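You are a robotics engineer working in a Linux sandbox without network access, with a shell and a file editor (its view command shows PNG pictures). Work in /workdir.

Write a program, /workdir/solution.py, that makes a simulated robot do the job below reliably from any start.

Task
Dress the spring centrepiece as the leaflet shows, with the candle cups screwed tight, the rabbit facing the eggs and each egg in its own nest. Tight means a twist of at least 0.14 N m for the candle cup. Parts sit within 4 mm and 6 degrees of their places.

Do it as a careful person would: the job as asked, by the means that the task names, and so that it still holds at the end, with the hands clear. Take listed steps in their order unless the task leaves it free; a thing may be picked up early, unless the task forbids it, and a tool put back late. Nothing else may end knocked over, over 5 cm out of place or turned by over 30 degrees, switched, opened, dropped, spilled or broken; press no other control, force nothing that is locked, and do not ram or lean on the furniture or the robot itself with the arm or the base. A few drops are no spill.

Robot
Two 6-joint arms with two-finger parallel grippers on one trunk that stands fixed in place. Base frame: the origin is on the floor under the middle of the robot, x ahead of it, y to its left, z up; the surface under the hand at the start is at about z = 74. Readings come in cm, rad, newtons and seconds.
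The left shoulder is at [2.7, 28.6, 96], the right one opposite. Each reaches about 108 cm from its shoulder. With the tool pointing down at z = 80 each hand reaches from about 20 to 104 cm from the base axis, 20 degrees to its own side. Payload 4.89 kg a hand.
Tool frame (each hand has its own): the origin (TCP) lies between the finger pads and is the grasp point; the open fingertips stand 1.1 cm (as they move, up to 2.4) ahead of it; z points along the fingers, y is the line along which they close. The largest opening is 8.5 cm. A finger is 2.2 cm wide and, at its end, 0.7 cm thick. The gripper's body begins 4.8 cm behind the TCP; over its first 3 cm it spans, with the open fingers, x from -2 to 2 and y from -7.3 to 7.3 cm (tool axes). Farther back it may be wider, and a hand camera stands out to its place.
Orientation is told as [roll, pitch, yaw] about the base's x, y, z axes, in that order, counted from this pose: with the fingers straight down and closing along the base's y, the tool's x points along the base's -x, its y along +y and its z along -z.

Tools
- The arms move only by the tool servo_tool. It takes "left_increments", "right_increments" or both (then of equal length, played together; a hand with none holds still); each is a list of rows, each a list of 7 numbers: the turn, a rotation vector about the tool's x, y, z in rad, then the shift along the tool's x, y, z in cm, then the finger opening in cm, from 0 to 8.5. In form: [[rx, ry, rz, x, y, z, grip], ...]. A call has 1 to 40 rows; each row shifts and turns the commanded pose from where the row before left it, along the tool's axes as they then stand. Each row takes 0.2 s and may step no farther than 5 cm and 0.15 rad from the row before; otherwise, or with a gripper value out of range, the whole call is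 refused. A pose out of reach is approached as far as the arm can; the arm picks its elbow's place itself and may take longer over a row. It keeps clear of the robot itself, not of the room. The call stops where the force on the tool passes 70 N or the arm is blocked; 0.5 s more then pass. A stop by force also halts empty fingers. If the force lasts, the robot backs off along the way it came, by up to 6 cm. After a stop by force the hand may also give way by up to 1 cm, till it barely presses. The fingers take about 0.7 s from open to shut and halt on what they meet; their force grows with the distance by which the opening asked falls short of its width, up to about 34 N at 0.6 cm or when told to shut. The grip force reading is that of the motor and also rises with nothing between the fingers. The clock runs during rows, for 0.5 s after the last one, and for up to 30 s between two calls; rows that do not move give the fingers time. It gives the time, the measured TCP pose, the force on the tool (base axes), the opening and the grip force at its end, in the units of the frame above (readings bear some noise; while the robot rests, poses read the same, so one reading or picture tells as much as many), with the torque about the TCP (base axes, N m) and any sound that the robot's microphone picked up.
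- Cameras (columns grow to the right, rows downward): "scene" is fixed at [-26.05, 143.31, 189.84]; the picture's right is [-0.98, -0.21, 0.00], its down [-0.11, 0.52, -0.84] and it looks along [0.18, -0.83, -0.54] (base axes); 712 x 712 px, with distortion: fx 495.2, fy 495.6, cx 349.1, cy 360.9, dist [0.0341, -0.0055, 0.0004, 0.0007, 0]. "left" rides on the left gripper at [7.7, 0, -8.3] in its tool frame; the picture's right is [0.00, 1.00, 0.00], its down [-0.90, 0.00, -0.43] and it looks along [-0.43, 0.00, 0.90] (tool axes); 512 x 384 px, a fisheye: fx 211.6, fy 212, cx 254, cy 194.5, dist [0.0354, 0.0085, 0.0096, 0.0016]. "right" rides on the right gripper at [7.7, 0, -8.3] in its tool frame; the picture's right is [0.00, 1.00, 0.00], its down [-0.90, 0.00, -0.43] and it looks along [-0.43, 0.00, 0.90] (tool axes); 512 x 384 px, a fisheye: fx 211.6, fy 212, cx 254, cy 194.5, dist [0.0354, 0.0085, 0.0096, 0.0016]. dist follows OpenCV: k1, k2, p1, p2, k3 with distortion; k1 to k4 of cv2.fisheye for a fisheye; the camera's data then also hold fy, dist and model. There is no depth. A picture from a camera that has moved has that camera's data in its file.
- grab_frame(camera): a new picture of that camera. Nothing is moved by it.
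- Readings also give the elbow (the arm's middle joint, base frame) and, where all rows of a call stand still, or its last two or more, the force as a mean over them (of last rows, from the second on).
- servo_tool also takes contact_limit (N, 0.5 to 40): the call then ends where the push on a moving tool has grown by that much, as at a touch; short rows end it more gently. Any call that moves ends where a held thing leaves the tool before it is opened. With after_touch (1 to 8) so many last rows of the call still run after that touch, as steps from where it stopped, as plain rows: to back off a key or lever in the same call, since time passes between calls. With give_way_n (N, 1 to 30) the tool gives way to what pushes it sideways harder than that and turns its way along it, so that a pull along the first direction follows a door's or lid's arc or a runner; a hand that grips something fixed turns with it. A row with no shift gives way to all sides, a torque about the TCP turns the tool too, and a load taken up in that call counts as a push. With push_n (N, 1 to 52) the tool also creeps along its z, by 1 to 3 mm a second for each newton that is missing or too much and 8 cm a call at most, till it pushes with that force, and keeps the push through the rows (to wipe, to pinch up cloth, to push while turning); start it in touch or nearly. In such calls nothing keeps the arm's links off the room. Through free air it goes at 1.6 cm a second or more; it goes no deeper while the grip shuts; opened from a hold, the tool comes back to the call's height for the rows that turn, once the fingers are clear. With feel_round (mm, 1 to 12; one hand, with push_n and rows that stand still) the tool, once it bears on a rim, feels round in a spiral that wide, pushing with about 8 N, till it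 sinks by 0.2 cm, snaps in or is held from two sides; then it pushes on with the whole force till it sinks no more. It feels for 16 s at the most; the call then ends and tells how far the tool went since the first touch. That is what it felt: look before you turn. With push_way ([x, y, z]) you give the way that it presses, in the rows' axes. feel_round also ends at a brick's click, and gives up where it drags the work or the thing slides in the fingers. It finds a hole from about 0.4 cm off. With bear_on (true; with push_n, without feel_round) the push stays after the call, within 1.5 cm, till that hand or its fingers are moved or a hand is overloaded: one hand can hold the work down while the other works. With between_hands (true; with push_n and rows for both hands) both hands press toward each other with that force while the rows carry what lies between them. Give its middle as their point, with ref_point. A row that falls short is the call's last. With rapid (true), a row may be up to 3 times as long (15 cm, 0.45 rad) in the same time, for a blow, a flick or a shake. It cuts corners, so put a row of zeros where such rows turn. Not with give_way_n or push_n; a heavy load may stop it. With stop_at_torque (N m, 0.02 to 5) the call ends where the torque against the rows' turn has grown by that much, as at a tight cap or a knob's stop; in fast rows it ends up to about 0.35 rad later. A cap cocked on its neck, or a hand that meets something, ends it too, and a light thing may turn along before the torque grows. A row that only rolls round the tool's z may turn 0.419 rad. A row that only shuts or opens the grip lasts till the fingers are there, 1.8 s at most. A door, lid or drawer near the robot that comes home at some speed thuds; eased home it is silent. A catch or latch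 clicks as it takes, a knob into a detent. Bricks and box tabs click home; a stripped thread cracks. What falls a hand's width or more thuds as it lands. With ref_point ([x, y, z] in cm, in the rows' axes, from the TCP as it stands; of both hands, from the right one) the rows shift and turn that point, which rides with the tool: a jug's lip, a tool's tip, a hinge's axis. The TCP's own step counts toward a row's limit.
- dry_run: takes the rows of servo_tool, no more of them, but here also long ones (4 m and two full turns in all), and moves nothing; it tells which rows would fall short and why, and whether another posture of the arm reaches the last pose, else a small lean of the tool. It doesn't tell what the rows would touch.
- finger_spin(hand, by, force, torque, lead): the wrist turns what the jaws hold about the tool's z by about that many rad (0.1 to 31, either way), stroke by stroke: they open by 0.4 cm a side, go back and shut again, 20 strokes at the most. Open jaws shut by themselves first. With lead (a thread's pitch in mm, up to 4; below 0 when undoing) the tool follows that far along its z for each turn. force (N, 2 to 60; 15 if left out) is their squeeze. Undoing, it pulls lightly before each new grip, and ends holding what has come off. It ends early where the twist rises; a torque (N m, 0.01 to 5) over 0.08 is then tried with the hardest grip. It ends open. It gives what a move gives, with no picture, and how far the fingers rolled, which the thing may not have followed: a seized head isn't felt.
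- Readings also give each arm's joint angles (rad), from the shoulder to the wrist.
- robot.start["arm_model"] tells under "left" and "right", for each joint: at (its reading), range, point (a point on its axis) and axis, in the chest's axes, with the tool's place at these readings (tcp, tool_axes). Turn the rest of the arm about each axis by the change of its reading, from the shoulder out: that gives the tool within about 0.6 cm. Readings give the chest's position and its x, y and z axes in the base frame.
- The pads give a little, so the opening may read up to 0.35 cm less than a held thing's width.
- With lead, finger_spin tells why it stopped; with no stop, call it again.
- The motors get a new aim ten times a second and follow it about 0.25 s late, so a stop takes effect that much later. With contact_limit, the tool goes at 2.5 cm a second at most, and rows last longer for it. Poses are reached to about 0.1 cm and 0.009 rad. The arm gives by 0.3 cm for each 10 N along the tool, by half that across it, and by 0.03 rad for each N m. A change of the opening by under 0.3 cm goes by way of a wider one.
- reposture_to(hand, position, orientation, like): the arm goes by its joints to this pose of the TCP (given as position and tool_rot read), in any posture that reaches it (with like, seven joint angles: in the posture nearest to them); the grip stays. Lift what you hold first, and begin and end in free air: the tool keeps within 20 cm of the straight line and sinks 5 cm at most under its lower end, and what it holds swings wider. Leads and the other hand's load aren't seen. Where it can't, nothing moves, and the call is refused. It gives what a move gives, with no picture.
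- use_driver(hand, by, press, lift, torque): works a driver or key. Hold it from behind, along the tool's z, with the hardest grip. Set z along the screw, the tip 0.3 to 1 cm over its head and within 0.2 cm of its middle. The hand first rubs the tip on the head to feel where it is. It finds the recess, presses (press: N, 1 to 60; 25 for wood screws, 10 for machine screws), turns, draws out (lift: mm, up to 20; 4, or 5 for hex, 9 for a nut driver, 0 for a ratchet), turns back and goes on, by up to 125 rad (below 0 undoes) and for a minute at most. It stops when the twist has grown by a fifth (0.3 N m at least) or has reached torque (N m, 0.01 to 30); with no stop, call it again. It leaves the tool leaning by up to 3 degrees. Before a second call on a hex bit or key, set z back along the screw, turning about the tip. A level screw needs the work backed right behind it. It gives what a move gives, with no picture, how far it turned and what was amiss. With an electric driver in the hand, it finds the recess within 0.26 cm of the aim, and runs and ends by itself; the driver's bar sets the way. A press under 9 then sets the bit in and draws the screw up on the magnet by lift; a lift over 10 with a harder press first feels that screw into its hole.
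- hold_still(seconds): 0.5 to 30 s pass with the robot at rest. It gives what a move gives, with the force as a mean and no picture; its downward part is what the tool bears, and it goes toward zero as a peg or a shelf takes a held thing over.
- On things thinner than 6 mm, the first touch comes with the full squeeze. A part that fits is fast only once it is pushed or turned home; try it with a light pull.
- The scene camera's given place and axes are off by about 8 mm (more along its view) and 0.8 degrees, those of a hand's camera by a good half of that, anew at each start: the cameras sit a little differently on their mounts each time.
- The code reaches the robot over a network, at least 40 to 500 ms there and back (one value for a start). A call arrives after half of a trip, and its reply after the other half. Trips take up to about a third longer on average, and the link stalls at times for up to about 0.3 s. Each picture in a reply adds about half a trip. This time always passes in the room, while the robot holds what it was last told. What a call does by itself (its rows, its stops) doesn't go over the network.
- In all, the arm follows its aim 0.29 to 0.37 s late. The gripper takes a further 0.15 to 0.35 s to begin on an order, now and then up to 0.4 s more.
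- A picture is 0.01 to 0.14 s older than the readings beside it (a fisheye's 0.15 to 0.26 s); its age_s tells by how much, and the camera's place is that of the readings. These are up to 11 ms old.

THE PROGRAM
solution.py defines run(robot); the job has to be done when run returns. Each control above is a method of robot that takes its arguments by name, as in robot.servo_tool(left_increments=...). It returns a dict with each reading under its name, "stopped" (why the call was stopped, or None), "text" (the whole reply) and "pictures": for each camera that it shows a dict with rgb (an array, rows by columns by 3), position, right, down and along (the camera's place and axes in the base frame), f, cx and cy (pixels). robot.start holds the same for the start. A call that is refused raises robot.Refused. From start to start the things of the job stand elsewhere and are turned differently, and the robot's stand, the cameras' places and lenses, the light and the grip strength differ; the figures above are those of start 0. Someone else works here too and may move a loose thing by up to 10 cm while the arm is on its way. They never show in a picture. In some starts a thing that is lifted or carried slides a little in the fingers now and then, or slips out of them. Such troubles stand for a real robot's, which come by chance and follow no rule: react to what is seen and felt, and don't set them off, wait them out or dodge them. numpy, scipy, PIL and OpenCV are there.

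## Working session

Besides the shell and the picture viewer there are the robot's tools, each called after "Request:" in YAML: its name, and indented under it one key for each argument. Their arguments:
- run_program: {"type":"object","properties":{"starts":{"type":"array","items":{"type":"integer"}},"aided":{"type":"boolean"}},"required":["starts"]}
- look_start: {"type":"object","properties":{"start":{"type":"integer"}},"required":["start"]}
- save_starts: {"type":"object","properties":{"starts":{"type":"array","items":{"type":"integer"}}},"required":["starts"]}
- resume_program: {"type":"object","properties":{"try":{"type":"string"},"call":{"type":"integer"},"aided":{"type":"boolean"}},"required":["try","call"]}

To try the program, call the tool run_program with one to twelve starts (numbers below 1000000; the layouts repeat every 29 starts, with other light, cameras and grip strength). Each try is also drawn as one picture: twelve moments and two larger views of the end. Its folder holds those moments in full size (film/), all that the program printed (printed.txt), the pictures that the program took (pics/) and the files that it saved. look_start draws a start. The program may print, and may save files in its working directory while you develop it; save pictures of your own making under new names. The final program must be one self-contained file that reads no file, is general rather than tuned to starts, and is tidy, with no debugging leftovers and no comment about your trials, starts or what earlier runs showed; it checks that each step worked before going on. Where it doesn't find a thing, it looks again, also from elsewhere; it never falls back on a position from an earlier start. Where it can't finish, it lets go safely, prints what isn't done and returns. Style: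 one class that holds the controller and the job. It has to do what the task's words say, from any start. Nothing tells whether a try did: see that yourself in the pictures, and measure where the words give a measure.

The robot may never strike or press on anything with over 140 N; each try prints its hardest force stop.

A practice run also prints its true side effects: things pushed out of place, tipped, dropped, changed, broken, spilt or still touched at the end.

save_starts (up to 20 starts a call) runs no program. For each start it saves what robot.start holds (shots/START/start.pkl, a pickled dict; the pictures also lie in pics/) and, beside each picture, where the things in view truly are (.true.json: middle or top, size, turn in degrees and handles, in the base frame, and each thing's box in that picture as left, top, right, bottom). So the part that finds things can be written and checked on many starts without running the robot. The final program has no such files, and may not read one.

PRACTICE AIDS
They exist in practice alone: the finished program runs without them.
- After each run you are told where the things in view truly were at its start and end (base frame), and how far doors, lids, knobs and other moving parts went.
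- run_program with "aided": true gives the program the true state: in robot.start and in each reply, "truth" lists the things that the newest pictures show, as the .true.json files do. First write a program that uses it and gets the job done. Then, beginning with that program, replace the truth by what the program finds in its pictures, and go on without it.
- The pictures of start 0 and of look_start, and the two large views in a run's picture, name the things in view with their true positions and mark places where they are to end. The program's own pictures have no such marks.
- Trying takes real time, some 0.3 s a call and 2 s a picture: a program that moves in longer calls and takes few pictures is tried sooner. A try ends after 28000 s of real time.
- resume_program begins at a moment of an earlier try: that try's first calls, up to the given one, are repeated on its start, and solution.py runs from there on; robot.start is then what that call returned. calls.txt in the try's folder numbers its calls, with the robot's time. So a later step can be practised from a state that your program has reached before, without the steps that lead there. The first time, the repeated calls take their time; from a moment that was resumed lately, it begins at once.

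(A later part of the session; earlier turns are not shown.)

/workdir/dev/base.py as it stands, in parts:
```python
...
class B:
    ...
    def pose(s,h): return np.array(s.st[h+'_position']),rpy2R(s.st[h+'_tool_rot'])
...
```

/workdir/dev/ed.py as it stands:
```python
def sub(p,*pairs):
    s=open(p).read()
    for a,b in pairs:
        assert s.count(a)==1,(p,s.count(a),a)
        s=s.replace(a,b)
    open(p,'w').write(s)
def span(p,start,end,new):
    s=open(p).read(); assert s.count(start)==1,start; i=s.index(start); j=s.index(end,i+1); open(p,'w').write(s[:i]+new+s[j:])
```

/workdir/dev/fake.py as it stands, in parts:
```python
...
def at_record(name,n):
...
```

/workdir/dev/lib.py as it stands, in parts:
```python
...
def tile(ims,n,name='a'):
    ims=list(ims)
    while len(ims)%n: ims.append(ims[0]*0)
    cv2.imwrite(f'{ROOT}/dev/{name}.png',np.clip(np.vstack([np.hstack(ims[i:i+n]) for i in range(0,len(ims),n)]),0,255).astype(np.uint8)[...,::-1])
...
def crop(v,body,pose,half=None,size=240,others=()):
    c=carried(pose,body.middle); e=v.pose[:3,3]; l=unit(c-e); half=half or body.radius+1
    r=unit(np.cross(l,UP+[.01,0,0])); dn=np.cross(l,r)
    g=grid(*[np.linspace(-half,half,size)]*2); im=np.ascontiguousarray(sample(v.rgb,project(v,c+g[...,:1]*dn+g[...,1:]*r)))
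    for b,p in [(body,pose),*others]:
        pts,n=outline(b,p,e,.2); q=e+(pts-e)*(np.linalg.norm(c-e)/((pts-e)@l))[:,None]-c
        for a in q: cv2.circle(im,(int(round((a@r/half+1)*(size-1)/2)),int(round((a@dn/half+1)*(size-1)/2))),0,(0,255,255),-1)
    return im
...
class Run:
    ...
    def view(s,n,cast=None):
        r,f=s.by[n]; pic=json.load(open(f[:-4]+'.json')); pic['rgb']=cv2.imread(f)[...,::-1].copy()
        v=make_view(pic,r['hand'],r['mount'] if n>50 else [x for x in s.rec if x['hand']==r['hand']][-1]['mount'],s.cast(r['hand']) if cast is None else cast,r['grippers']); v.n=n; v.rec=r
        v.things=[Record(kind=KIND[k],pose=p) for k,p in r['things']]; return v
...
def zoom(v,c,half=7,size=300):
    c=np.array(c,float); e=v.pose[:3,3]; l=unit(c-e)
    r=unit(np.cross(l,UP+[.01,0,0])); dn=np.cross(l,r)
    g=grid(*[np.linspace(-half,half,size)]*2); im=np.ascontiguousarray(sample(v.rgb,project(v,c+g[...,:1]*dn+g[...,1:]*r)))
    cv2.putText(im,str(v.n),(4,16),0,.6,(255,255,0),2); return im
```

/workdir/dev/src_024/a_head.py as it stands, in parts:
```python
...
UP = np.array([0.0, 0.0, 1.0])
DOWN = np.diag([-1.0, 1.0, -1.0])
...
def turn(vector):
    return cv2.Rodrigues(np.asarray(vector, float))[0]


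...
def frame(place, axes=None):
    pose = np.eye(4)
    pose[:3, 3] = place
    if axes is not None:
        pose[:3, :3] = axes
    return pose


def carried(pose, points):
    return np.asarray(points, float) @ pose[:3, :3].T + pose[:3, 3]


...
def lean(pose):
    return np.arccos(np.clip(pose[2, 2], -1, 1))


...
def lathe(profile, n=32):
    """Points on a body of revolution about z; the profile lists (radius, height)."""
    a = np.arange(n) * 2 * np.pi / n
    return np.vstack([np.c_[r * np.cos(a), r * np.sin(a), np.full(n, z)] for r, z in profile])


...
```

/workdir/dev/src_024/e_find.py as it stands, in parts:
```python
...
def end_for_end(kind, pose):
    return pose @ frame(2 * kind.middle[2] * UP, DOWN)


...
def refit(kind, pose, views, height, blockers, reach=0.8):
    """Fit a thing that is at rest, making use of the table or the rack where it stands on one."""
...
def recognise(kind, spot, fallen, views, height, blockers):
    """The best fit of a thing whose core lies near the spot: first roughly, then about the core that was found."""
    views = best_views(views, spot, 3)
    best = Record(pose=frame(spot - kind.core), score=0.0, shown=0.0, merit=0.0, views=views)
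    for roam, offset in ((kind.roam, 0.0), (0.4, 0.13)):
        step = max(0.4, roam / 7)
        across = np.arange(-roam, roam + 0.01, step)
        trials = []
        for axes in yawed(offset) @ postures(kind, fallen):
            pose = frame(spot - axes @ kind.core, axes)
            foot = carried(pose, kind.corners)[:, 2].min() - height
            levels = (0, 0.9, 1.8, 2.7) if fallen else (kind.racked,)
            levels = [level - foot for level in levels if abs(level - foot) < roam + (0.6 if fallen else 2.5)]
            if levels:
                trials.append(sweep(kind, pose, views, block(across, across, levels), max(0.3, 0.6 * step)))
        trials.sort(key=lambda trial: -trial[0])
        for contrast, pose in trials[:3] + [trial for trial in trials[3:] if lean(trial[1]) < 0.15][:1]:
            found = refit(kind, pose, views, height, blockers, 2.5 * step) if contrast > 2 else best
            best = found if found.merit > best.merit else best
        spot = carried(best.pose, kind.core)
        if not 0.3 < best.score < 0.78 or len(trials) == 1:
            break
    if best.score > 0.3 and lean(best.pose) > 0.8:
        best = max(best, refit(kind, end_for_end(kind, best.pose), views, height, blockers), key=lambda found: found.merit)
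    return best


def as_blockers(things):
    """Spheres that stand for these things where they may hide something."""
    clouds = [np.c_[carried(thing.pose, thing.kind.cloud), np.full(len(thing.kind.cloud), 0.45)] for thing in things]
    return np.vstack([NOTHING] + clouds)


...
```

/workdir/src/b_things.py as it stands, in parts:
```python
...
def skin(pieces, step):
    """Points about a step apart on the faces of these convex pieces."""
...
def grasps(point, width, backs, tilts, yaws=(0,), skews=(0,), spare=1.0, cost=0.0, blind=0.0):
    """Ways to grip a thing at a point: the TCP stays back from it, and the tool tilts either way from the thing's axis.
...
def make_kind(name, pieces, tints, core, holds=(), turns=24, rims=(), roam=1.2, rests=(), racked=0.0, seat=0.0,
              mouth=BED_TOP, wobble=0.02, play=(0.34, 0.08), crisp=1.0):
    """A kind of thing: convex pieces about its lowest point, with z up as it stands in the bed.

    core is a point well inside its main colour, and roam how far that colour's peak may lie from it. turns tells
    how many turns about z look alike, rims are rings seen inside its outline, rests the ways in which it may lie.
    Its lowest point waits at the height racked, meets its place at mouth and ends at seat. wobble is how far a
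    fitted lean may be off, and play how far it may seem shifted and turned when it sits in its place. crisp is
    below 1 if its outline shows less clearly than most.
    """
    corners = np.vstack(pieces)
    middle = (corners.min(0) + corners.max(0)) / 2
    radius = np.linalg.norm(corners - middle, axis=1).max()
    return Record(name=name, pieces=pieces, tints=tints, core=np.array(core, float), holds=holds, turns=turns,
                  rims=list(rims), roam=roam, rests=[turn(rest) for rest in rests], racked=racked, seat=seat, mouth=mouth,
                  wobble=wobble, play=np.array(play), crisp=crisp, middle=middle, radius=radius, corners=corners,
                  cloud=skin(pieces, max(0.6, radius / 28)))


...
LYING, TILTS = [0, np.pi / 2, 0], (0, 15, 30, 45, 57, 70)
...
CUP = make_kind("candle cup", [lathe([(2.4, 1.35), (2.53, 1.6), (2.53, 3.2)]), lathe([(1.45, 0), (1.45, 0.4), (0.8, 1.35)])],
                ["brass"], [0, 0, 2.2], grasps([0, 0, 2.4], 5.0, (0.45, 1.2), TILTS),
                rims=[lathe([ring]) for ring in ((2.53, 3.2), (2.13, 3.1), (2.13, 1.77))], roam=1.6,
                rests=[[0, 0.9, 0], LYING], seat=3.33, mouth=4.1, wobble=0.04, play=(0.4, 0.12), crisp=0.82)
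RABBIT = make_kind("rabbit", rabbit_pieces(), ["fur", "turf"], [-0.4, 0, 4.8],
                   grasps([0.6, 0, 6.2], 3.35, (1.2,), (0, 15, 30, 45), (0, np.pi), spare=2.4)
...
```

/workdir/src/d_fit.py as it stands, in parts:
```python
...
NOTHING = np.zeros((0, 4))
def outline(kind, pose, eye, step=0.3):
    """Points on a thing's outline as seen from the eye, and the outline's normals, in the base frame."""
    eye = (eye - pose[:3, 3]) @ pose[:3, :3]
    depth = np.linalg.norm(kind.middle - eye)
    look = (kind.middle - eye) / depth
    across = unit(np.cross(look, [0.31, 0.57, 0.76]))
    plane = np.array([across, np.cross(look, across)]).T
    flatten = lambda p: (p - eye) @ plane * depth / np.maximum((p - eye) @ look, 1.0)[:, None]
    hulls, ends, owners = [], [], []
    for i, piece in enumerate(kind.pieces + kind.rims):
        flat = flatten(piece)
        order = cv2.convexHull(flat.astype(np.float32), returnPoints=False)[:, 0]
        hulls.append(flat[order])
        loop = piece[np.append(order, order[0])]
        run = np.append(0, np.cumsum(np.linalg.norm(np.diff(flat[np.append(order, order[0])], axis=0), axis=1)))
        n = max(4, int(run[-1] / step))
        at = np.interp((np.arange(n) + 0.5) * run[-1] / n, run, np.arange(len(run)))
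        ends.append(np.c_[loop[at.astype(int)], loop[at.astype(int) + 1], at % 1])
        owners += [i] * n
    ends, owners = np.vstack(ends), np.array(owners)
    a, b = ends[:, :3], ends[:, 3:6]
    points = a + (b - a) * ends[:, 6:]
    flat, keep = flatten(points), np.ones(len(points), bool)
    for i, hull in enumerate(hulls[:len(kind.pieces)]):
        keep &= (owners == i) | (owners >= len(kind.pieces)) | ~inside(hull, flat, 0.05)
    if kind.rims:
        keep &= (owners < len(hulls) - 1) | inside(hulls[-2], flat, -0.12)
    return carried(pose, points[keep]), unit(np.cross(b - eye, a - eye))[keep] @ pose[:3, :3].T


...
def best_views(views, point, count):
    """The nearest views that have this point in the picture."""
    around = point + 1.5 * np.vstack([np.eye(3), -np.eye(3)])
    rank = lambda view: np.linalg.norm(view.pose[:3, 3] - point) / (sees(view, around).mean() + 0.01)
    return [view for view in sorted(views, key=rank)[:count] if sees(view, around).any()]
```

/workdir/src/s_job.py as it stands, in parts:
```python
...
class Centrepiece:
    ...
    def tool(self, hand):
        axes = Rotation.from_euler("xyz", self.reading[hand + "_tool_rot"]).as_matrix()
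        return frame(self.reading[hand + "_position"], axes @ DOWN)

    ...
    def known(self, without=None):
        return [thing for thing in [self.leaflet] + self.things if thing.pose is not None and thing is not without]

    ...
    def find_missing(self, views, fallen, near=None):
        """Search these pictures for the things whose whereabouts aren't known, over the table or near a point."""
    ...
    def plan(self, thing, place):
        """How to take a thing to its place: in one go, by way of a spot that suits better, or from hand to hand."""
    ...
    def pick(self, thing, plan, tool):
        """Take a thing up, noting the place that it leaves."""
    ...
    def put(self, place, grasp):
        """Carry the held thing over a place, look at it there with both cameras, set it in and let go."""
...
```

View /workdir/runs/025_start137/film.png

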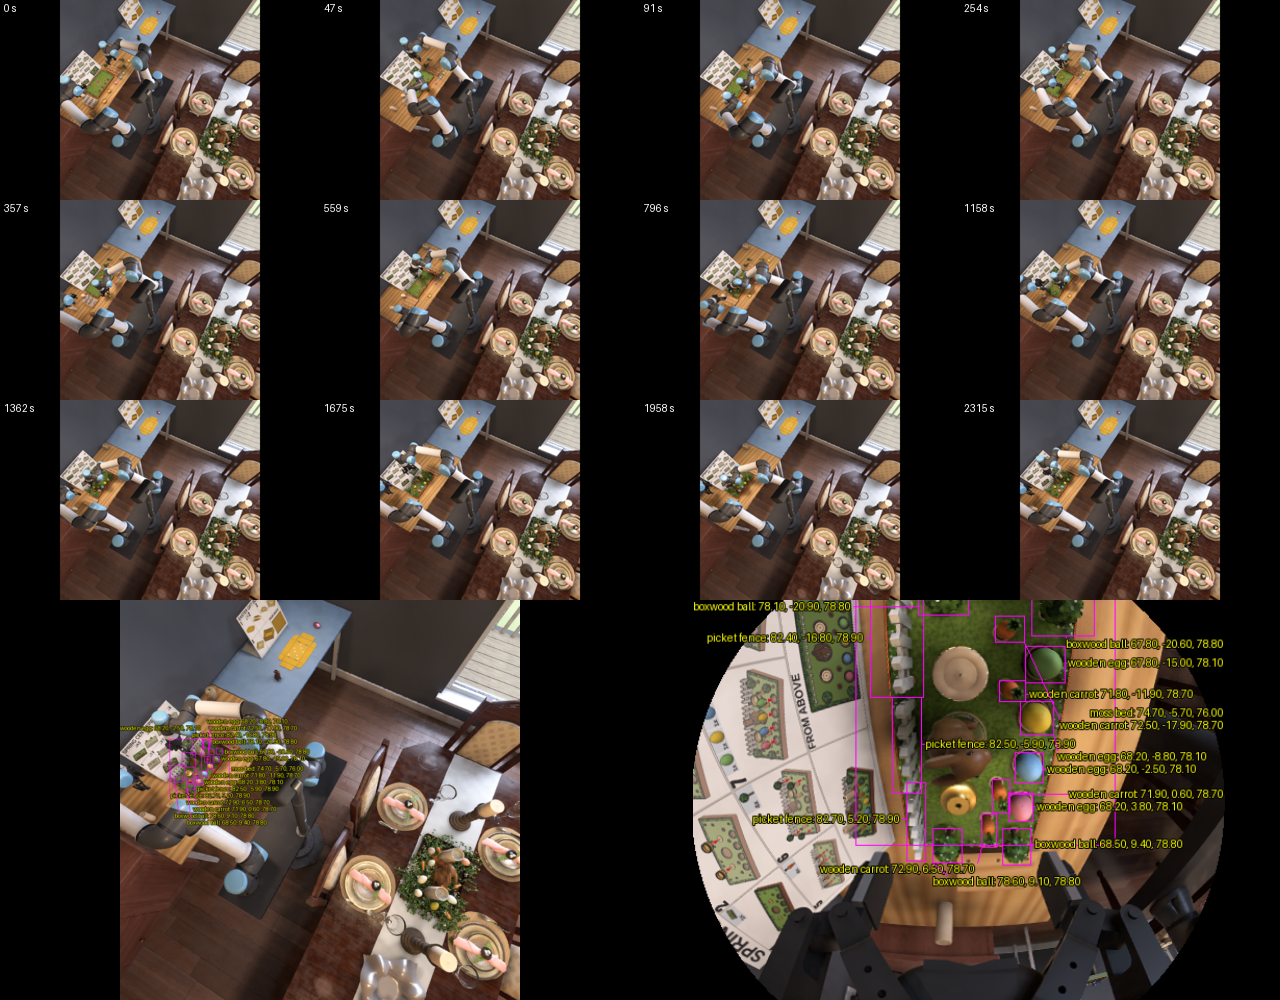

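```bash
cd /workdir && cat > dev/t_cup.py <<'E'
exec(open('/workdir/dev/lib.py').read())
R=Run('025_start137')
ns=[n for n in R.by if 82<n<92 or 116<n<154]+[588]
print(ns)
ims=[zoom(R.view(n),[54.1,3.3,75.5],4.5,250) for n in ns]
ims+=[zoom(R.view(n),carried([t for t in R.view(n).things if t.kind is CUP][-1].pose,CUP.core),4.5,250) for n in (595,596,623,624)]
tile(ims,6)
E
python dev/t_cup.py; sed -n 1,175p src/c_cam.py | head -100; cat src/f_arm.py
```

```text
[84, 87, 91, 119, 122, 125, 129, 132, 135, 138, 141, 144, 147, 150, 153, 588]
# ---------------------------------------------------------------- pictures

TONE_SPREAD = np.float32([0.16, 0.08, 0.08])


def project(view, points):
    """Pixel of each point in a fisheye picture."""
    d = (np.asarray(points, float) - view.pose[:3, 3]) @ view.pose[:3, :3]
    r = np.hypot(d[..., 0], d[..., 1]) + 1e-9
    t = np.minimum(np.arctan2(r, d[..., 2]), 1.5)
    t2, k = t * t, view.dist
    scale = t * (1 + t2 * (k[0] + t2 * (k[1] + t2 * (k[2] + t2 * k[3])))) / r
    return view.centre + view.focal * d[..., :2] * scale[..., None]


def sample(image, pixels):
    """Bilinear samples of an image, zero outside it."""
    flat = np.asarray(pixels, np.float32).reshape(-1, 2)
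    padded = np.zeros((1024 * (len(flat) // 1024 + 1), 2), np.float32)
    padded[:len(flat)] = flat
    out = cv2.remap(image, padded.reshape(-1, 1024, 2), None, cv2.INTER_LINEAR)
    return out.reshape((-1,) + image.shape[2:])[:len(flat)].reshape(np.shape(pixels)[:-1] + image.shape[2:])


def silhouette(view, pieces, grow=0):
    """Mask of the pixels that these convex point sets cover."""
    mask = np.zeros(view.rgb.shape[:2], np.uint8)
    for piece in pieces:
        hull = cv2.convexHull(project(view, piece).astype(np.float32))
        cv2.fillConvexPoly(mask, np.round(hull * 8).astype(np.int32), 1, shift=3)
    if grow:
        mask = cv2.dilate(mask, cv2.getStructuringElement(cv2.MORPH_ELLIPSE, (2 * grow + 1,) * 2))
    return mask > 0


def tones(rgb):
    """Log brightness and two log colour ratios: their steps don't depend on exposure or colour cast."""
    r, g, b = np.moveaxis(np.log(np.asarray(rgb, np.float32) + 25), -1, 0)
    return np.stack([(r + 2 * g + b) / 4, 2.0 * (r - g), 1.2 * (g - b)], -1)


def make_view(picture, hand, mount, cast, grippers):
    """A picture with its camera, the pixels that no gripper covers and its tones without the camera's colour cast.

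    The given cast is refined on the table's wood, if enough of that is in sight.
    """
    tool = grippers[hand][0]
    view = Record(hand=hand, tool=tool, pose=tool @ mount, picture=picture, grippers=grippers, maps={},
                  rgb=picture["rgb"], dist=picture["dist"], centre=np.array([picture["cx"], picture["cy"]]),
                  focal=np.array([picture["f"], picture["fy"]]))
    rows, columns = view.rgb.shape[:2]
    free = np.linalg.norm(grid(np.arange(rows), np.arange(columns))[..., ::-1] - view.centre, axis=2) < 0.48 * columns
    free[[0, 1, -2, -1]] = False
    pieces = [carried(pose, piece) for pose, width in grippers.values() for piece in gripper_pieces(width)]
    ahead = [piece for piece in pieces if (unit(piece - view.pose[:3, 3]) @ view.pose[:3, 2]).max() > 0.3]
    view.free = (free & ~silhouette(view, ahead, 2)).astype(np.uint8)
    view.tones = tones(cv2.GaussianBlur(view.rgb.astype(np.float32), (0, 0), 0.6))
    off = (view.tones - tones(TINTS["wood"][1]))[::2, ::2][view.free[::2, ::2] > 0]
    woody = off[(np.abs(off - cast * [0, 1, 1]) < [0.7, 0.16, 0.14]).all(1)]
    view.cast = np.median(woody, 0) if len(woody) > 600 else cast
    view.tones -= view.cast * [0.8, 1, 1]
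    return view


def sees(view, points):
    return sample(view.free, project(view, points)) > 0


def nearness(view, tint):
    """For each pixel, how near its tones come to the shades of a material."""
    if tint not in view.maps:
        shades = tones(TINTS[tint]) / TONE_SPREAD
        pixels = view.tones / TONE_SPREAD
        least = np.inf
        for a, b in zip(shades, shades[1:]):
            along = (pixels - a) @ unit(b - a).astype(np.float32)
            past = along - np.clip(along, 0, np.linalg.norm(b - a))
            least = np.minimum(least, np.square(pixels - a) @ np.ones(3, np.float32) - along ** 2 + past ** 2)
        view.maps[tint] = ((1 + least / 4) ** -3).astype(np.float16)
    return view.maps[tint].astype(np.float32)


def likeness(view, tints):
    """For each pixel, from 0 to 255: whether it shows one of these materials rather than table or moss."""
    key = tuple(tints)
    if key not in view.maps:
        own = np.max([nearness(view, tint) for tint in tints], 0)
        view.maps[key] = (255 * own / (own + nearness(view, "wood") + nearness(view, "moss") + 0.04)).astype(np.uint8)
    return view.maps[key]


def peak_offset(a, b, c):
    """Where the parabola through three samples peaks, from the middle one."""
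    return np.clip(0.5 * (a - c) / np.minimum(a - 2 * b + c, -1e-6), -1, 1)


def find_rings(view, bed, reach, sweep):
    """The bed's cream rings near a guess of its pose: their numbers and pixels, and the pose that they suggest."""
    res = 12
    half = np.array([12.0, 19.0]) + reach + 18 * sweep
# ---------------------------------------------------------------- reach

def arm_geometry(start, hand):
    """Link lengths of an arm, from the robot's own model of it."""
    model = start["arm_model"][hand]
    joints = np.array(model["point"]) + start["chest position"]
    side, tool_z = np.array(model["axis"][1]), np.array(model["tool_axes"][2])
    wrist_axis = np.array(model["axis"][5])
    wrist = abs((joints[6] - joints[5]) @ wrist_axis)
    centre = joints[6] - tool_z * ((joints[6] - joints[5]) @ tool_z)
    upper, fore = (np.linalg.norm(np.cross(joints[b] - joints[a], side)) for a, b in ((1, 3), (3, 4)))
    return Record(root=np.r_[joints[0, :2], joints[1, 2]], offset=(centre - joints[0]) @ side, upper=upper, fore=fore,
                  wrist=wrist, tool=(np.array(model["tcp"]) + start["chest position"] - centre) @ tool_z)


def posture(arm, poses):
    """The elbow-up posture for each tool pose: whether it suits the joints and the other shoulder, and its links."""
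    poses = np.asarray(poses)
    z = poses[..., :3, 2]
    centre = poses[..., :3, 3] - arm.tool * z
    w = centre - arm.root
    radius = np.hypot(w[..., 0], w[..., 1])
    azimuth = np.arctan2(w[..., 1], w[..., 0]) - np.arcsin(np.clip(arm.offset / radius, -1, 1))
    out = np.stack([np.cos(azimuth), np.sin(azimuth), 0 * azimuth], -1)
    side = np.cross(UP, out)
    link = unit(np.cross(z, side))
    q = w - arm.wrist * link
    ahead = (q * out).sum(-1)
    span = np.hypot(ahead, q[..., 2])
    roll = np.arctan2(-(poses[..., :3, 1] * link).sum(-1), -(poses[..., :3, 0] * link).sum(-1))
    rise = np.arctan2(q[..., 2], ahead) + np.arccos(np.clip(
        (span ** 2 + arm.upper ** 2 - arm.fore ** 2) / (2 * span * arm.upper), -1, 1))
    fold = np.arccos(np.clip((span ** 2 - arm.upper ** 2 - arm.fore ** 2) / (2 * arm.upper * arm.fore), -1, 1))
    bend = np.pi / 2 - rise + fold + np.arctan2(link[..., 2], (link * out).sum(-1))
    fine = ((span > 24) & (span < arm.upper + arm.fore - 0.9) & (ahead > 14) & (bend < 4.68) & (np.abs(roll) < 2.9)
            & (np.abs((z * side).sum(-1)) < 0.9) & (np.hypot(w[..., 0], centre[..., 1] + arm.root[1]) > 31))
    elbow = arm.root + arm.upper * (np.cos(rise)[..., None] * out + np.sin(rise)[..., None] * UP)
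    first = arm.root + q - arm.offset * side
    joints = ([centre, centre - arm.wrist * link] + [first + k * (elbow - first) for k in (0, 0.2, 0.4, 0.6, 0.8, 1)]
              + [elbow + k * (arm.root - elbow) + arm.offset * side for k in (0, 0.22, 0.44)])
    return Record(fine=fine, span=span, roll=roll, yaw=azimuth + roll, joints=np.stack(joints, -2))


def between(arm, a, b, step=3.5, turn_step=0.12):
    """Poses from a (left out) to b on a straight line, rolling the way that the wrist allows."""
    tilts = [swing(-UP, pose[:3, 2]) for pose in (a, b)]
    yaws = []
    for pose, tilt in zip((a, b), tilts):
        near = posture(arm, pose).yaw
        yaws.append(near + wrapped(heading(turn(-tilt) @ pose[:3, :3] @ DOWN) - near))
    turning = np.linalg.norm(tilts[1] - tilts[0]) + abs(yaws[1] - yaws[0])
    n = int(max(1, np.ceil(gap(a, b) / step), np.ceil(turning / turn_step)))
    mix = lambda u, v, k: u + (v - u) * k / n
    return [frame(mix(a[:3, 3], b[:3, 3], k), turn(mix(*tilts, k)) @ yawed(mix(*yaws, k)) @ DOWN)
            for k in range(1, n + 1)]
```

View /workdir/dev/a.png

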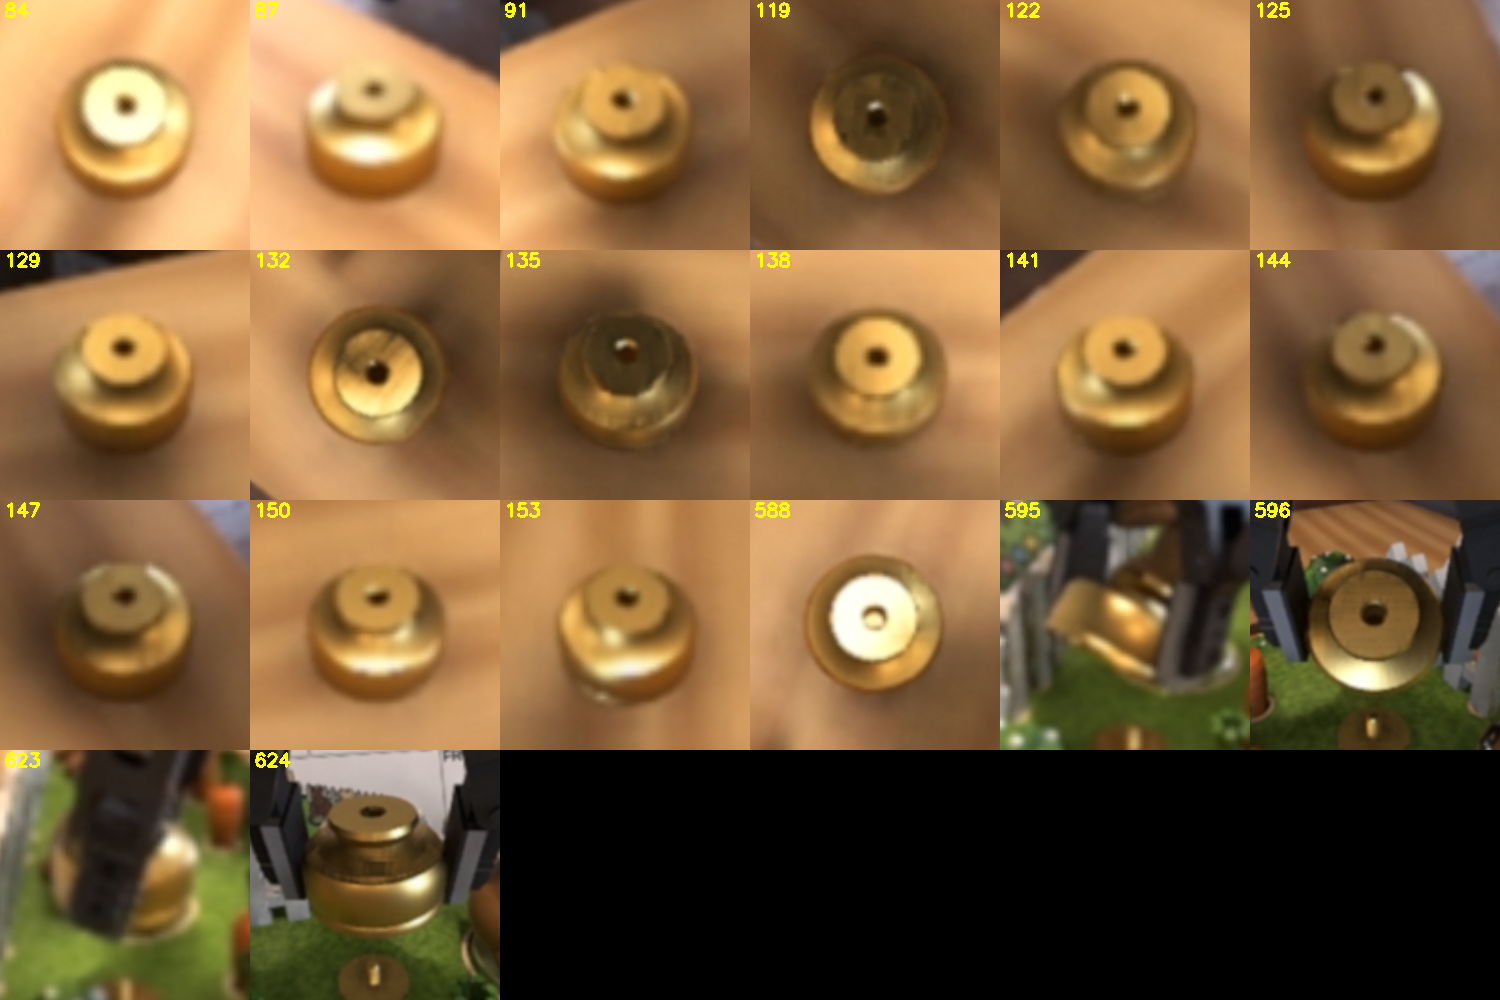

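```bash
cd /workdir && grep -n "rims" src/*.py && cat > /tmp/e3.py <<'E'
exec(open('/workdir/dev/ed.py').read())
sub('/workdir/src/d_fit.py',
('''    hulls, ends, owners = [], [], []
    for i, piece in enumerate(kind.pieces + kind.rims):''','''    rims = kind.rims and kind.rims[int(eye[2] < kind.middle[2])]
    hulls, ends, owners = [], [], []
    for i, piece in enumerate(kind.pieces + rims):'''),
('''    if kind.rims:
        keep &=''','''    if rims:
        keep &='''))
sub('/workdir/src/b_things.py',
('''                ["brass"], [0, 0, 2.2], grasps([0, 0, 2.4], 5.0, (0.45, 1.2), TILTS),
                rims=[lathe([ring]) for ring in ((2.53, 3.2), (2.13, 3.1), (2.13, 1.77))], roam=1.6,
                rests=[[0, 0.9, 0], LYING], seat=3.33, mouth=4.1, wobble=0.04, play=(0.4, 0.12), crisp=0.82)''',
'''                ["brass"], [0, 0, 2.2],
                grasps([0, 0, 2.4], 5.0, (0.45, 1.2), TILTS) + grasps([0, 0, 1.75], 5.0, (1.5,), (135, 147)),
                rims=[[(2.53, 3.2), (2.13, 3.1), (2.13, 1.77)], [(1.45, 0), (0.38, 0)]], roam=1.6,
                rests=[[0, 0.9, 0], LYING, [0, np.pi, 0]], seat=3.33, mouth=4.1, wobble=0.04, play=(0.4, 0.12), crisp=0.82)'''),
('''    core is a point well inside its main colour, and roam how far that colour's peak may lie from it. turns tells
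    how many turns about z look alike, rims are rings seen inside its outline, rests the ways in which it may lie.
    Its lowest point waits at the height racked, meets its place at mouth and ends at seat. wobble is how far a
    fitted lean may be off, and play how far it may seem shifted and turned when it sits in its place. crisp is
    below 1 if its outline shows less clearly than most.
''','''    core is a point well inside its main colour, and roam how far that colour's peak may lie from it. turns tells
    how many turns about z look alike, rims are the rings (radius, height) seen inside its outline from above and
    from below, rests the ways in which it may lie. Its lowest point waits at the height racked, meets its place at
    mouth and ends at seat. wobble is how far a fitted lean may be off, and play how far it may seem shifted and
    turned when it sits in its place. crisp is below 1 if its outline shows less clearly than most.
'''),
('''                  rims=list(rims), roam=roam, rests=[turn(rest) for rest in rests], racked=racked, seat=seat, mouth=mouth,
                  wobble=wobble, play=np.array(play), crisp=crisp, middle=middle, radius=radius, corners=corners,
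                  cloud=skin(pieces, max(0.6, radius / 28)))''',
'''                  rims=[[lathe([ring]) for ring in rings] for rings in rims], roam=roam, rests=[turn(rest) for rest in rests],
                  racked=racked, seat=seat, mouth=mouth, wobble=wobble, play=np.array(play), crisp=crisp, middle=middle,
                  radius=radius, corners=corners, cloud=skin(pieces, max(0.6, radius / 28)))'''))
E
python /tmp/e3.py && cat > dev/t_cup.py <<'E'
exec(open('/workdir/dev/fake.py').read())
R=Run('025_start137'); ims=[]
for ns,near in (([84,87,91],[59.49,10.46,77]),([122,125,129],[54.2,3.3,77]),([138,141,144],[54.2,3.3,77]),([147,150,153],[54.2,3.3,77]),([n for n in R.by if 92<n<116],None),([n for n in R.by if 603<n<614],[77,2,77]),([n for n in R.by if 631<n<641],[77,2,77])):
    c=at_record('025_start137',ns[-1]); t=[t for t in c.things if t.kind is CUP]
    t=[x for x in t if x.pose is None] or [max(t,key=lambda x:x.pose[1,3])]; t=t[0]; t.pose=None
    vs=[R.view(n) for n in ns]; t0=time.time(); c.find_missing(vs,True,None if near is None else np.array(near))
    if t.pose is None: print(ns,'none'); continue
    f=refit(CUP,t.pose,t.views,c.height,as_blockers(c.known(t)))
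    print(ns,t.pose[:3,3],np.degrees(lean(t.pose)),f.score,'%.1fs'%(time.time()-t0))
    ims+=[crop(v,CUP,t.pose) for v in t.views]
    try:
        p=c.plan(t,c.places[1]); print('   plan',p.hand,p.cost,p.pick.room,p.put.room,p.place.pose[:3,3],np.degrees(lean(p.place.pose)),p.pick.tool[2,2],p.put.tool[2,2])
    except LookupError as e: print('   ',e)
tile(ims,6)
E
python dev/t_cup.py
```

```text
src/b_things.py:47:def make_kind(name, pieces, tints, core, holds=(), turns=24, rims=(), roam=1.2, rests=(), racked=0.0, seat=0.0,
src/b_things.py:52:    how many turns about z look alike, rims are rings seen inside its outline, rests the ways in which it may lie.
src/b_things.py:61:                  rims=list(rims), roam=roam, rests=[turn(rest) for rest in rests], racked=racked, seat=seat, mouth=mouth,
src/b_things.py:120:                rims=[lathe([ring]) for ring in ((2.53, 3.2), (2.13, 3.1), (2.13, 1.77))], roam=1.6,
src/d_fit.py:15:    for i, piece in enumerate(kind.pieces + kind.rims):
src/d_fit.py:31:    if kind.rims:
src/d_fit.py:105:    if kind.rims:
src/s_job.py:316:        rims = [carried(self.bed, lathe([(radius + 0.4, BED_TOP)], 6) + [a, b, 0]) for a, b, radius in RINGS]
src/s_job.py:320:                              for rim in rims])
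[84, 87, 91] [53.28  4.83 76.55] 128.08936206133137 0.7129236453066434 6.8s
   plan left 6.9735522750690055 2.0 2.0 [-19.99   1.85   2.53] 90.0 -0.9927350193651707 -0.7071067811865476
[122, 125, 129] [52.63  3.08 74.68] 54.726089873122696 0.5828596685550778 3.0s
   plan left 2.051595015368088 1.1176961845267472 2.0 [2.4  7.8  3.33] 0.0 -0.9083178058230388 -0.8660254037844387
[138, 141, 144] none
[147, 150, 153] [54.98  4.63 76.67] 135.43377101865923 0.7205144137785298 3.5s
   plan left 7.1595193708348805 2.0 2.0 [-19.99   1.85   2.53] 90.0 -0.9999713421417732 -0.7071067811865476
[94, 97, 100, 103, 106, 109, 112, 115] [52.81  2.46 74.75] 47.50233727422164 0.6702703358693514 9.3s
   plan left 1.707136303728398 2.0 2.0 [2.4  7.8  3.33] 0.0 -0.9537046832237217 -0.8660254037844387
[606, 610, 613] [77.96  3.73 75.55] 2.0483598010295387 0.693977648351711 9.5s
   plan left 11.077574224140209 0.10167257358511517 1.1837504700278494 [2.4  7.8  3.33] 0.0 -0.9993610145469393 -1.0
[633, 637, 640] [77.03  2.23 75.47] 2.7990830073244988 0.6316438045338608 5.1s
   plan left 4.520774363263699 0.45877676208577745 1.1837504700278494 [2.4  7.8  3.33] 0.0 -0.9988069190316775 -1.0
```

View /workdir/dev/a.png

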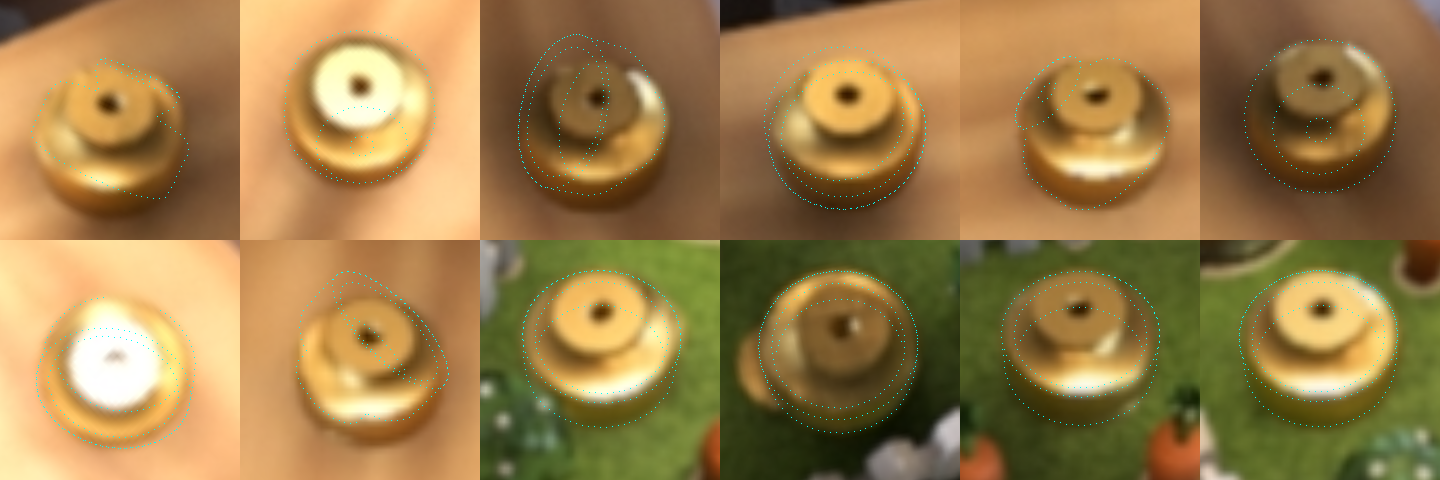

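```bash
cd /workdir && cat > dev/t_cup2.py <<'E'
exec(open('/workdir/dev/fake.py').read())
R=Run('025_start137'); ims=[]
for ns,near in (([84,87,91],[54.1,3.3,77.2]),([122,125,129],[54.2,3.3,77.2]),([138,141,144],[54.2,3.3,77.2]),([147,150,153],[54.2,3.3,77.2]),([n for n in R.by if 92<n<116],[54.2,3.3,77.2]),([n for n in R.by if 603<n<614],[77.9,3.7,80]),([n for n in R.by if 631<n<641],[77,2.2,80])):
    vs=best_views([R.view(n) for n in ns],np.array(near),3)
    f=refit(CUP,frame(near,DOWN),vs,74,NOTHING); g=recognise(CUP,np.array(near)-1.5*UP,True,vs,74,NOTHING)
    print(ns,f.pose[:3,3],'%.0f %.2f %.1f | %.0f %.2f %.1f'%(np.degrees(lean(f.pose)),f.score,f.merit,np.degrees(lean(g.pose)),g.score,g.merit),carried(g.pose,CUP.corners)[:,2].min())
    ims+=[crop(v,CUP,f.pose) for v in vs]
tile(ims,6)
E
python dev/t_cup2.py
```

```text
[84, 87, 91] [54.18  3.27 77.28] 178 0.87 108.6 | 52 0.48 45.8 73.87322028579914
[122, 125, 129] [54.15  3.22 77.25] 179 0.84 101.8 | 54 0.54 68.0 73.48981584785211
[138, 141, 144] [54.19  3.2  77.26] 178 0.87 107.9 | 55 0.48 43.5 73.67190364736537
[147, 150, 153] [54.16  3.23 77.32] 179 0.87 104.6 | 135 0.62 54.5 72.59947777340662
[94, 97, 100, 103, 106, 109, 112, 115] [54.15  3.18 77.36] 179 0.87 111.7 | 47 0.58 77.6 73.54626609215207
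[606, 610, 613] [77.97  3.74 80.2 ] 178 0.78 88.5 | 1 0.64 114.8 75.50014077439975
[633, 637, 640] [77.15  2.21 80.09] 179 0.82 95.6 | 1 0.63 106.0 75.45685135974706
```

View /workdir/dev/a.png

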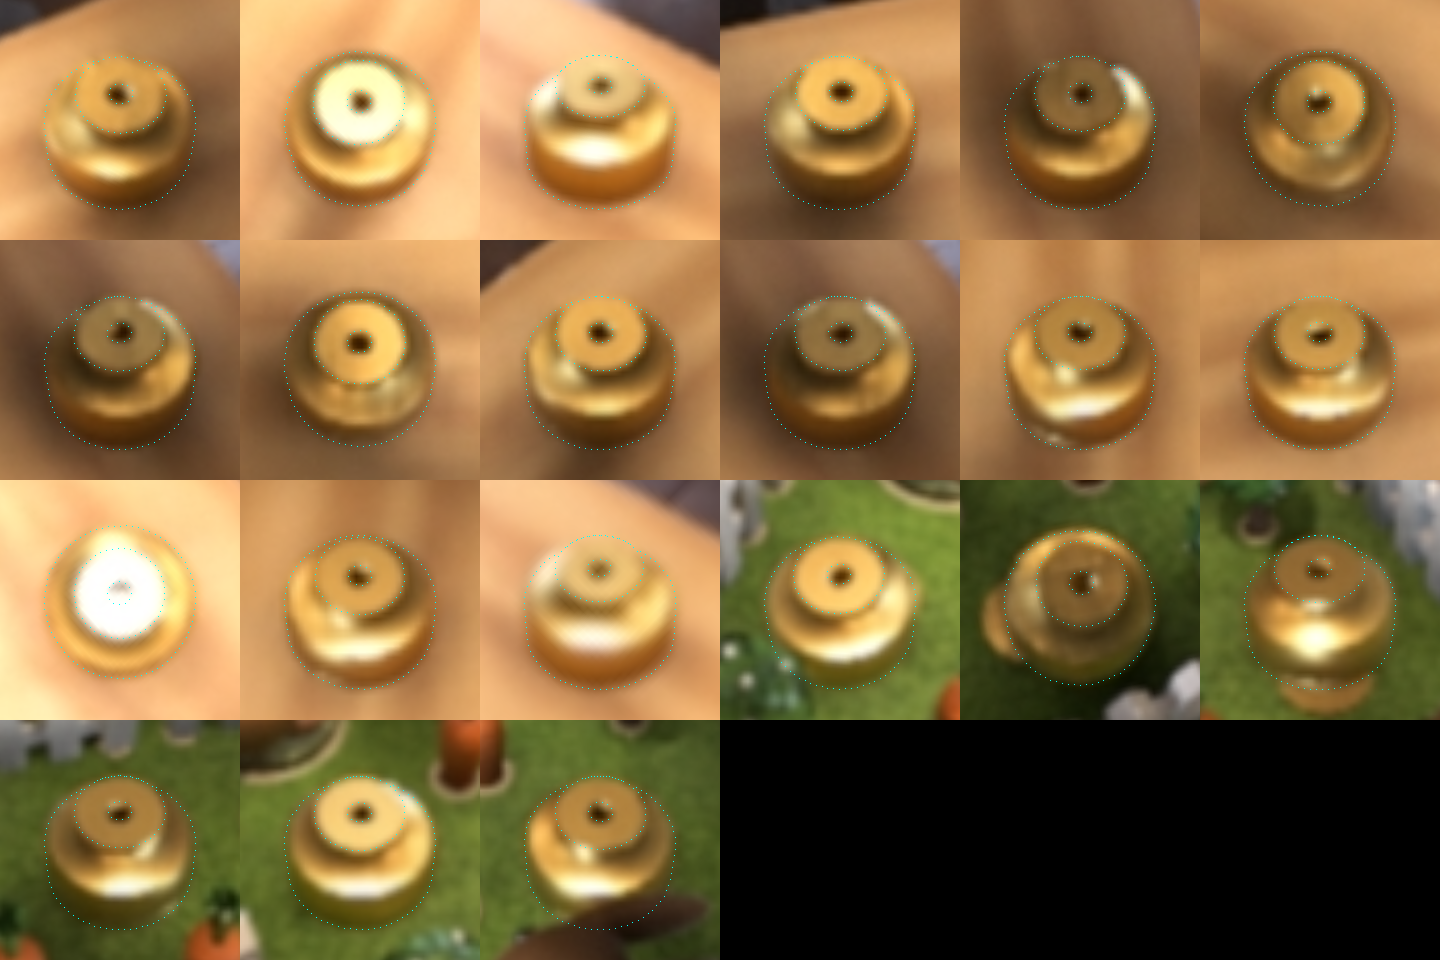

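```bash
cd /workdir && cat > /tmp/e4.py <<'E'
exec(open('/workdir/dev/ed.py').read())
sub('/workdir/src/b_things.py',('rests=[[0, 0.9, 0], LYING, [0, np.pi, 0]]','rests=[[0, 0.9, 0], LYING]'))
sub('/workdir/src/e_find.py',
('''        best = max(best, refit(kind, end_for_end(kind, best.pose), views, height, blockers), key=lambda found: found.merit)
    return best
''','''        best = max(best, refit(kind, end_for_end(kind, best.pose), views, height, blockers), key=lambda found: found.merit)
    if fallen and kind is CUP and best.score < 0.78:
        capsized = max((refit(kind, end_for_end(kind, frame([*spot[:2], height + level])), views, height, blockers, reach)
                        for level in (0, BED_TOP) for reach in (0.8, 1.6)), key=lambda found: found.merit)
        best = capsized if capsized.score > best.score + 0.03 else best
    return best
'''))
E
python /tmp/e4.py && python dev/t_cup.py && cat > dev/t_cup3.py <<'E'
exec(open('/workdir/dev/fake.py').read())
for d in sorted(glob.glob('runs/025_*')):
    R=Run(d[5:]); first=[x for x in R.rec if x['n']>50][0]
    vs=[R.view(r['n']) for r in R.rec if r['n']<=50 and r['pose'][2,3]>100]
    for k,p in first['things']:
        if k=='candle cup':
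            spot=carried(p,CUP.core); g=recognise(CUP,spot,True,vs,74,NOTHING); v3=best_views(vs,spot,3)
            c=max((refit(CUP,end_for_end(CUP,frame([*spot[:2],74+l])),v3,74,NOTHING,r) for l in (0,BED_TOP) for r in (.8,1.6)),key=lambda f:f.merit)
            print(d,'%.0f %.2f | %.0f %.2f'%(np.degrees(lean(g.pose)),g.score,np.degrees(lean(c.pose)),c.score))
E
python dev/t_cup3.py
```

```text
[84, 87, 91] [54.17  3.28 77.27] 178.19124664492503 0.9326859656494614 2.6s
   plan right 8.193631854727998 1.6686188867555787 2.0 [-18.34  -2.9    2.53] 90.0 -0.7283127080422178 -0.7071067811865476
[122, 125, 129] [54.15  3.22 77.26] 178.61535038598763 0.8573340918054233 2.4s
   plan right 8.2193438849708 1.633118139136326 2.0 [-18.34  -2.9    2.53] 90.0 -0.723404858599781 -0.7071067811865476
[138, 141, 144] [54.19  3.2  77.28] 178.15319751220434 0.8394551913168733 2.1s
   plan right 8.191783178984448 1.6813557237699515 2.0 [-18.34  -2.9    2.53] 90.0 -0.7287510768160829 -0.7071067811865476
[147, 150, 153] [54.18  3.27 77.32] 177.83512715738902 0.8568020719540633 2.4s
   plan right 8.176211422917198 1.8180529742401292 2.0 [-18.34  -2.9    2.53] 90.0 -0.732403013742624 -0.7071067811865476
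[94, 97, 100, 103, 106, 109, 112, 115] [54.14  3.17 77.33] 178.9256046984406 0.922238416438906 2.5s
   plan left 8.224192509968757 1.7908832995129957 2.0 [-19.97  -0.15   2.53] 90.0 -0.7184648386870259 -0.7071067811865476
[606, 610, 613] [77.97  3.74 80.2 ] 177.89166785364569 0.8820700064102792 7.6s
   plan left 25.10372499985562 -0.1183676712317474 2.0 [-19.74  14.95   2.53] 90.0 -0.8522709511146372 -0.5446390350150273
[633, 637, 640] [77.17  2.21 80.08] 178.23433194986436 0.8178472546635396 3.1s
   plan left 13.929048066577943 0.25083364486141835 2.0 [-19.05  26.05   2.53] 90.0 -0.8426156977181678 -0.5446390350150273
runs/025_start130 0 0.66 | 174 0.56
runs/025_start130 0 0.94 | 173 0.72
runs/025_start133 0 0.81 | 174 0.64
runs/025_start133 0 0.72 | 173 0.64
runs/025_start137 0 0.97 | 170 0.70
runs/025_start137 0 0.86 | 170 0.69
runs/025_start144 0 0.69 | 176 0.58
runs/025_start144 0 1.01 | 173 0.71
runs/025_start148 0 1.02 | 162 0.68
runs/025_start148 0 0.76 | 178 0.62
runs/025_start150 0 0.81 | 177 0.61
runs/025_start150 0 1.02 | 175 0.73
runs/025_start151 0 0.95 | 162 0.60
runs/025_start151 0 0.89 | 176 0.65
runs/025_start152 0 1.03 | 171 0.84
runs/025_start152 0 0.83 | 174 0.63
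runs/025_start153 0 1.01 | 174 0.78
runs/025_start153 0 0.90 | 178 0.71
runs/025_start154 0 0.89 | 169 0.62
runs/025_start154 0 0.72 | 172 0.62
runs/025_start157 0 0.81 | 178 0.62
runs/025_start157 0 0.83 | 178 0.64
```

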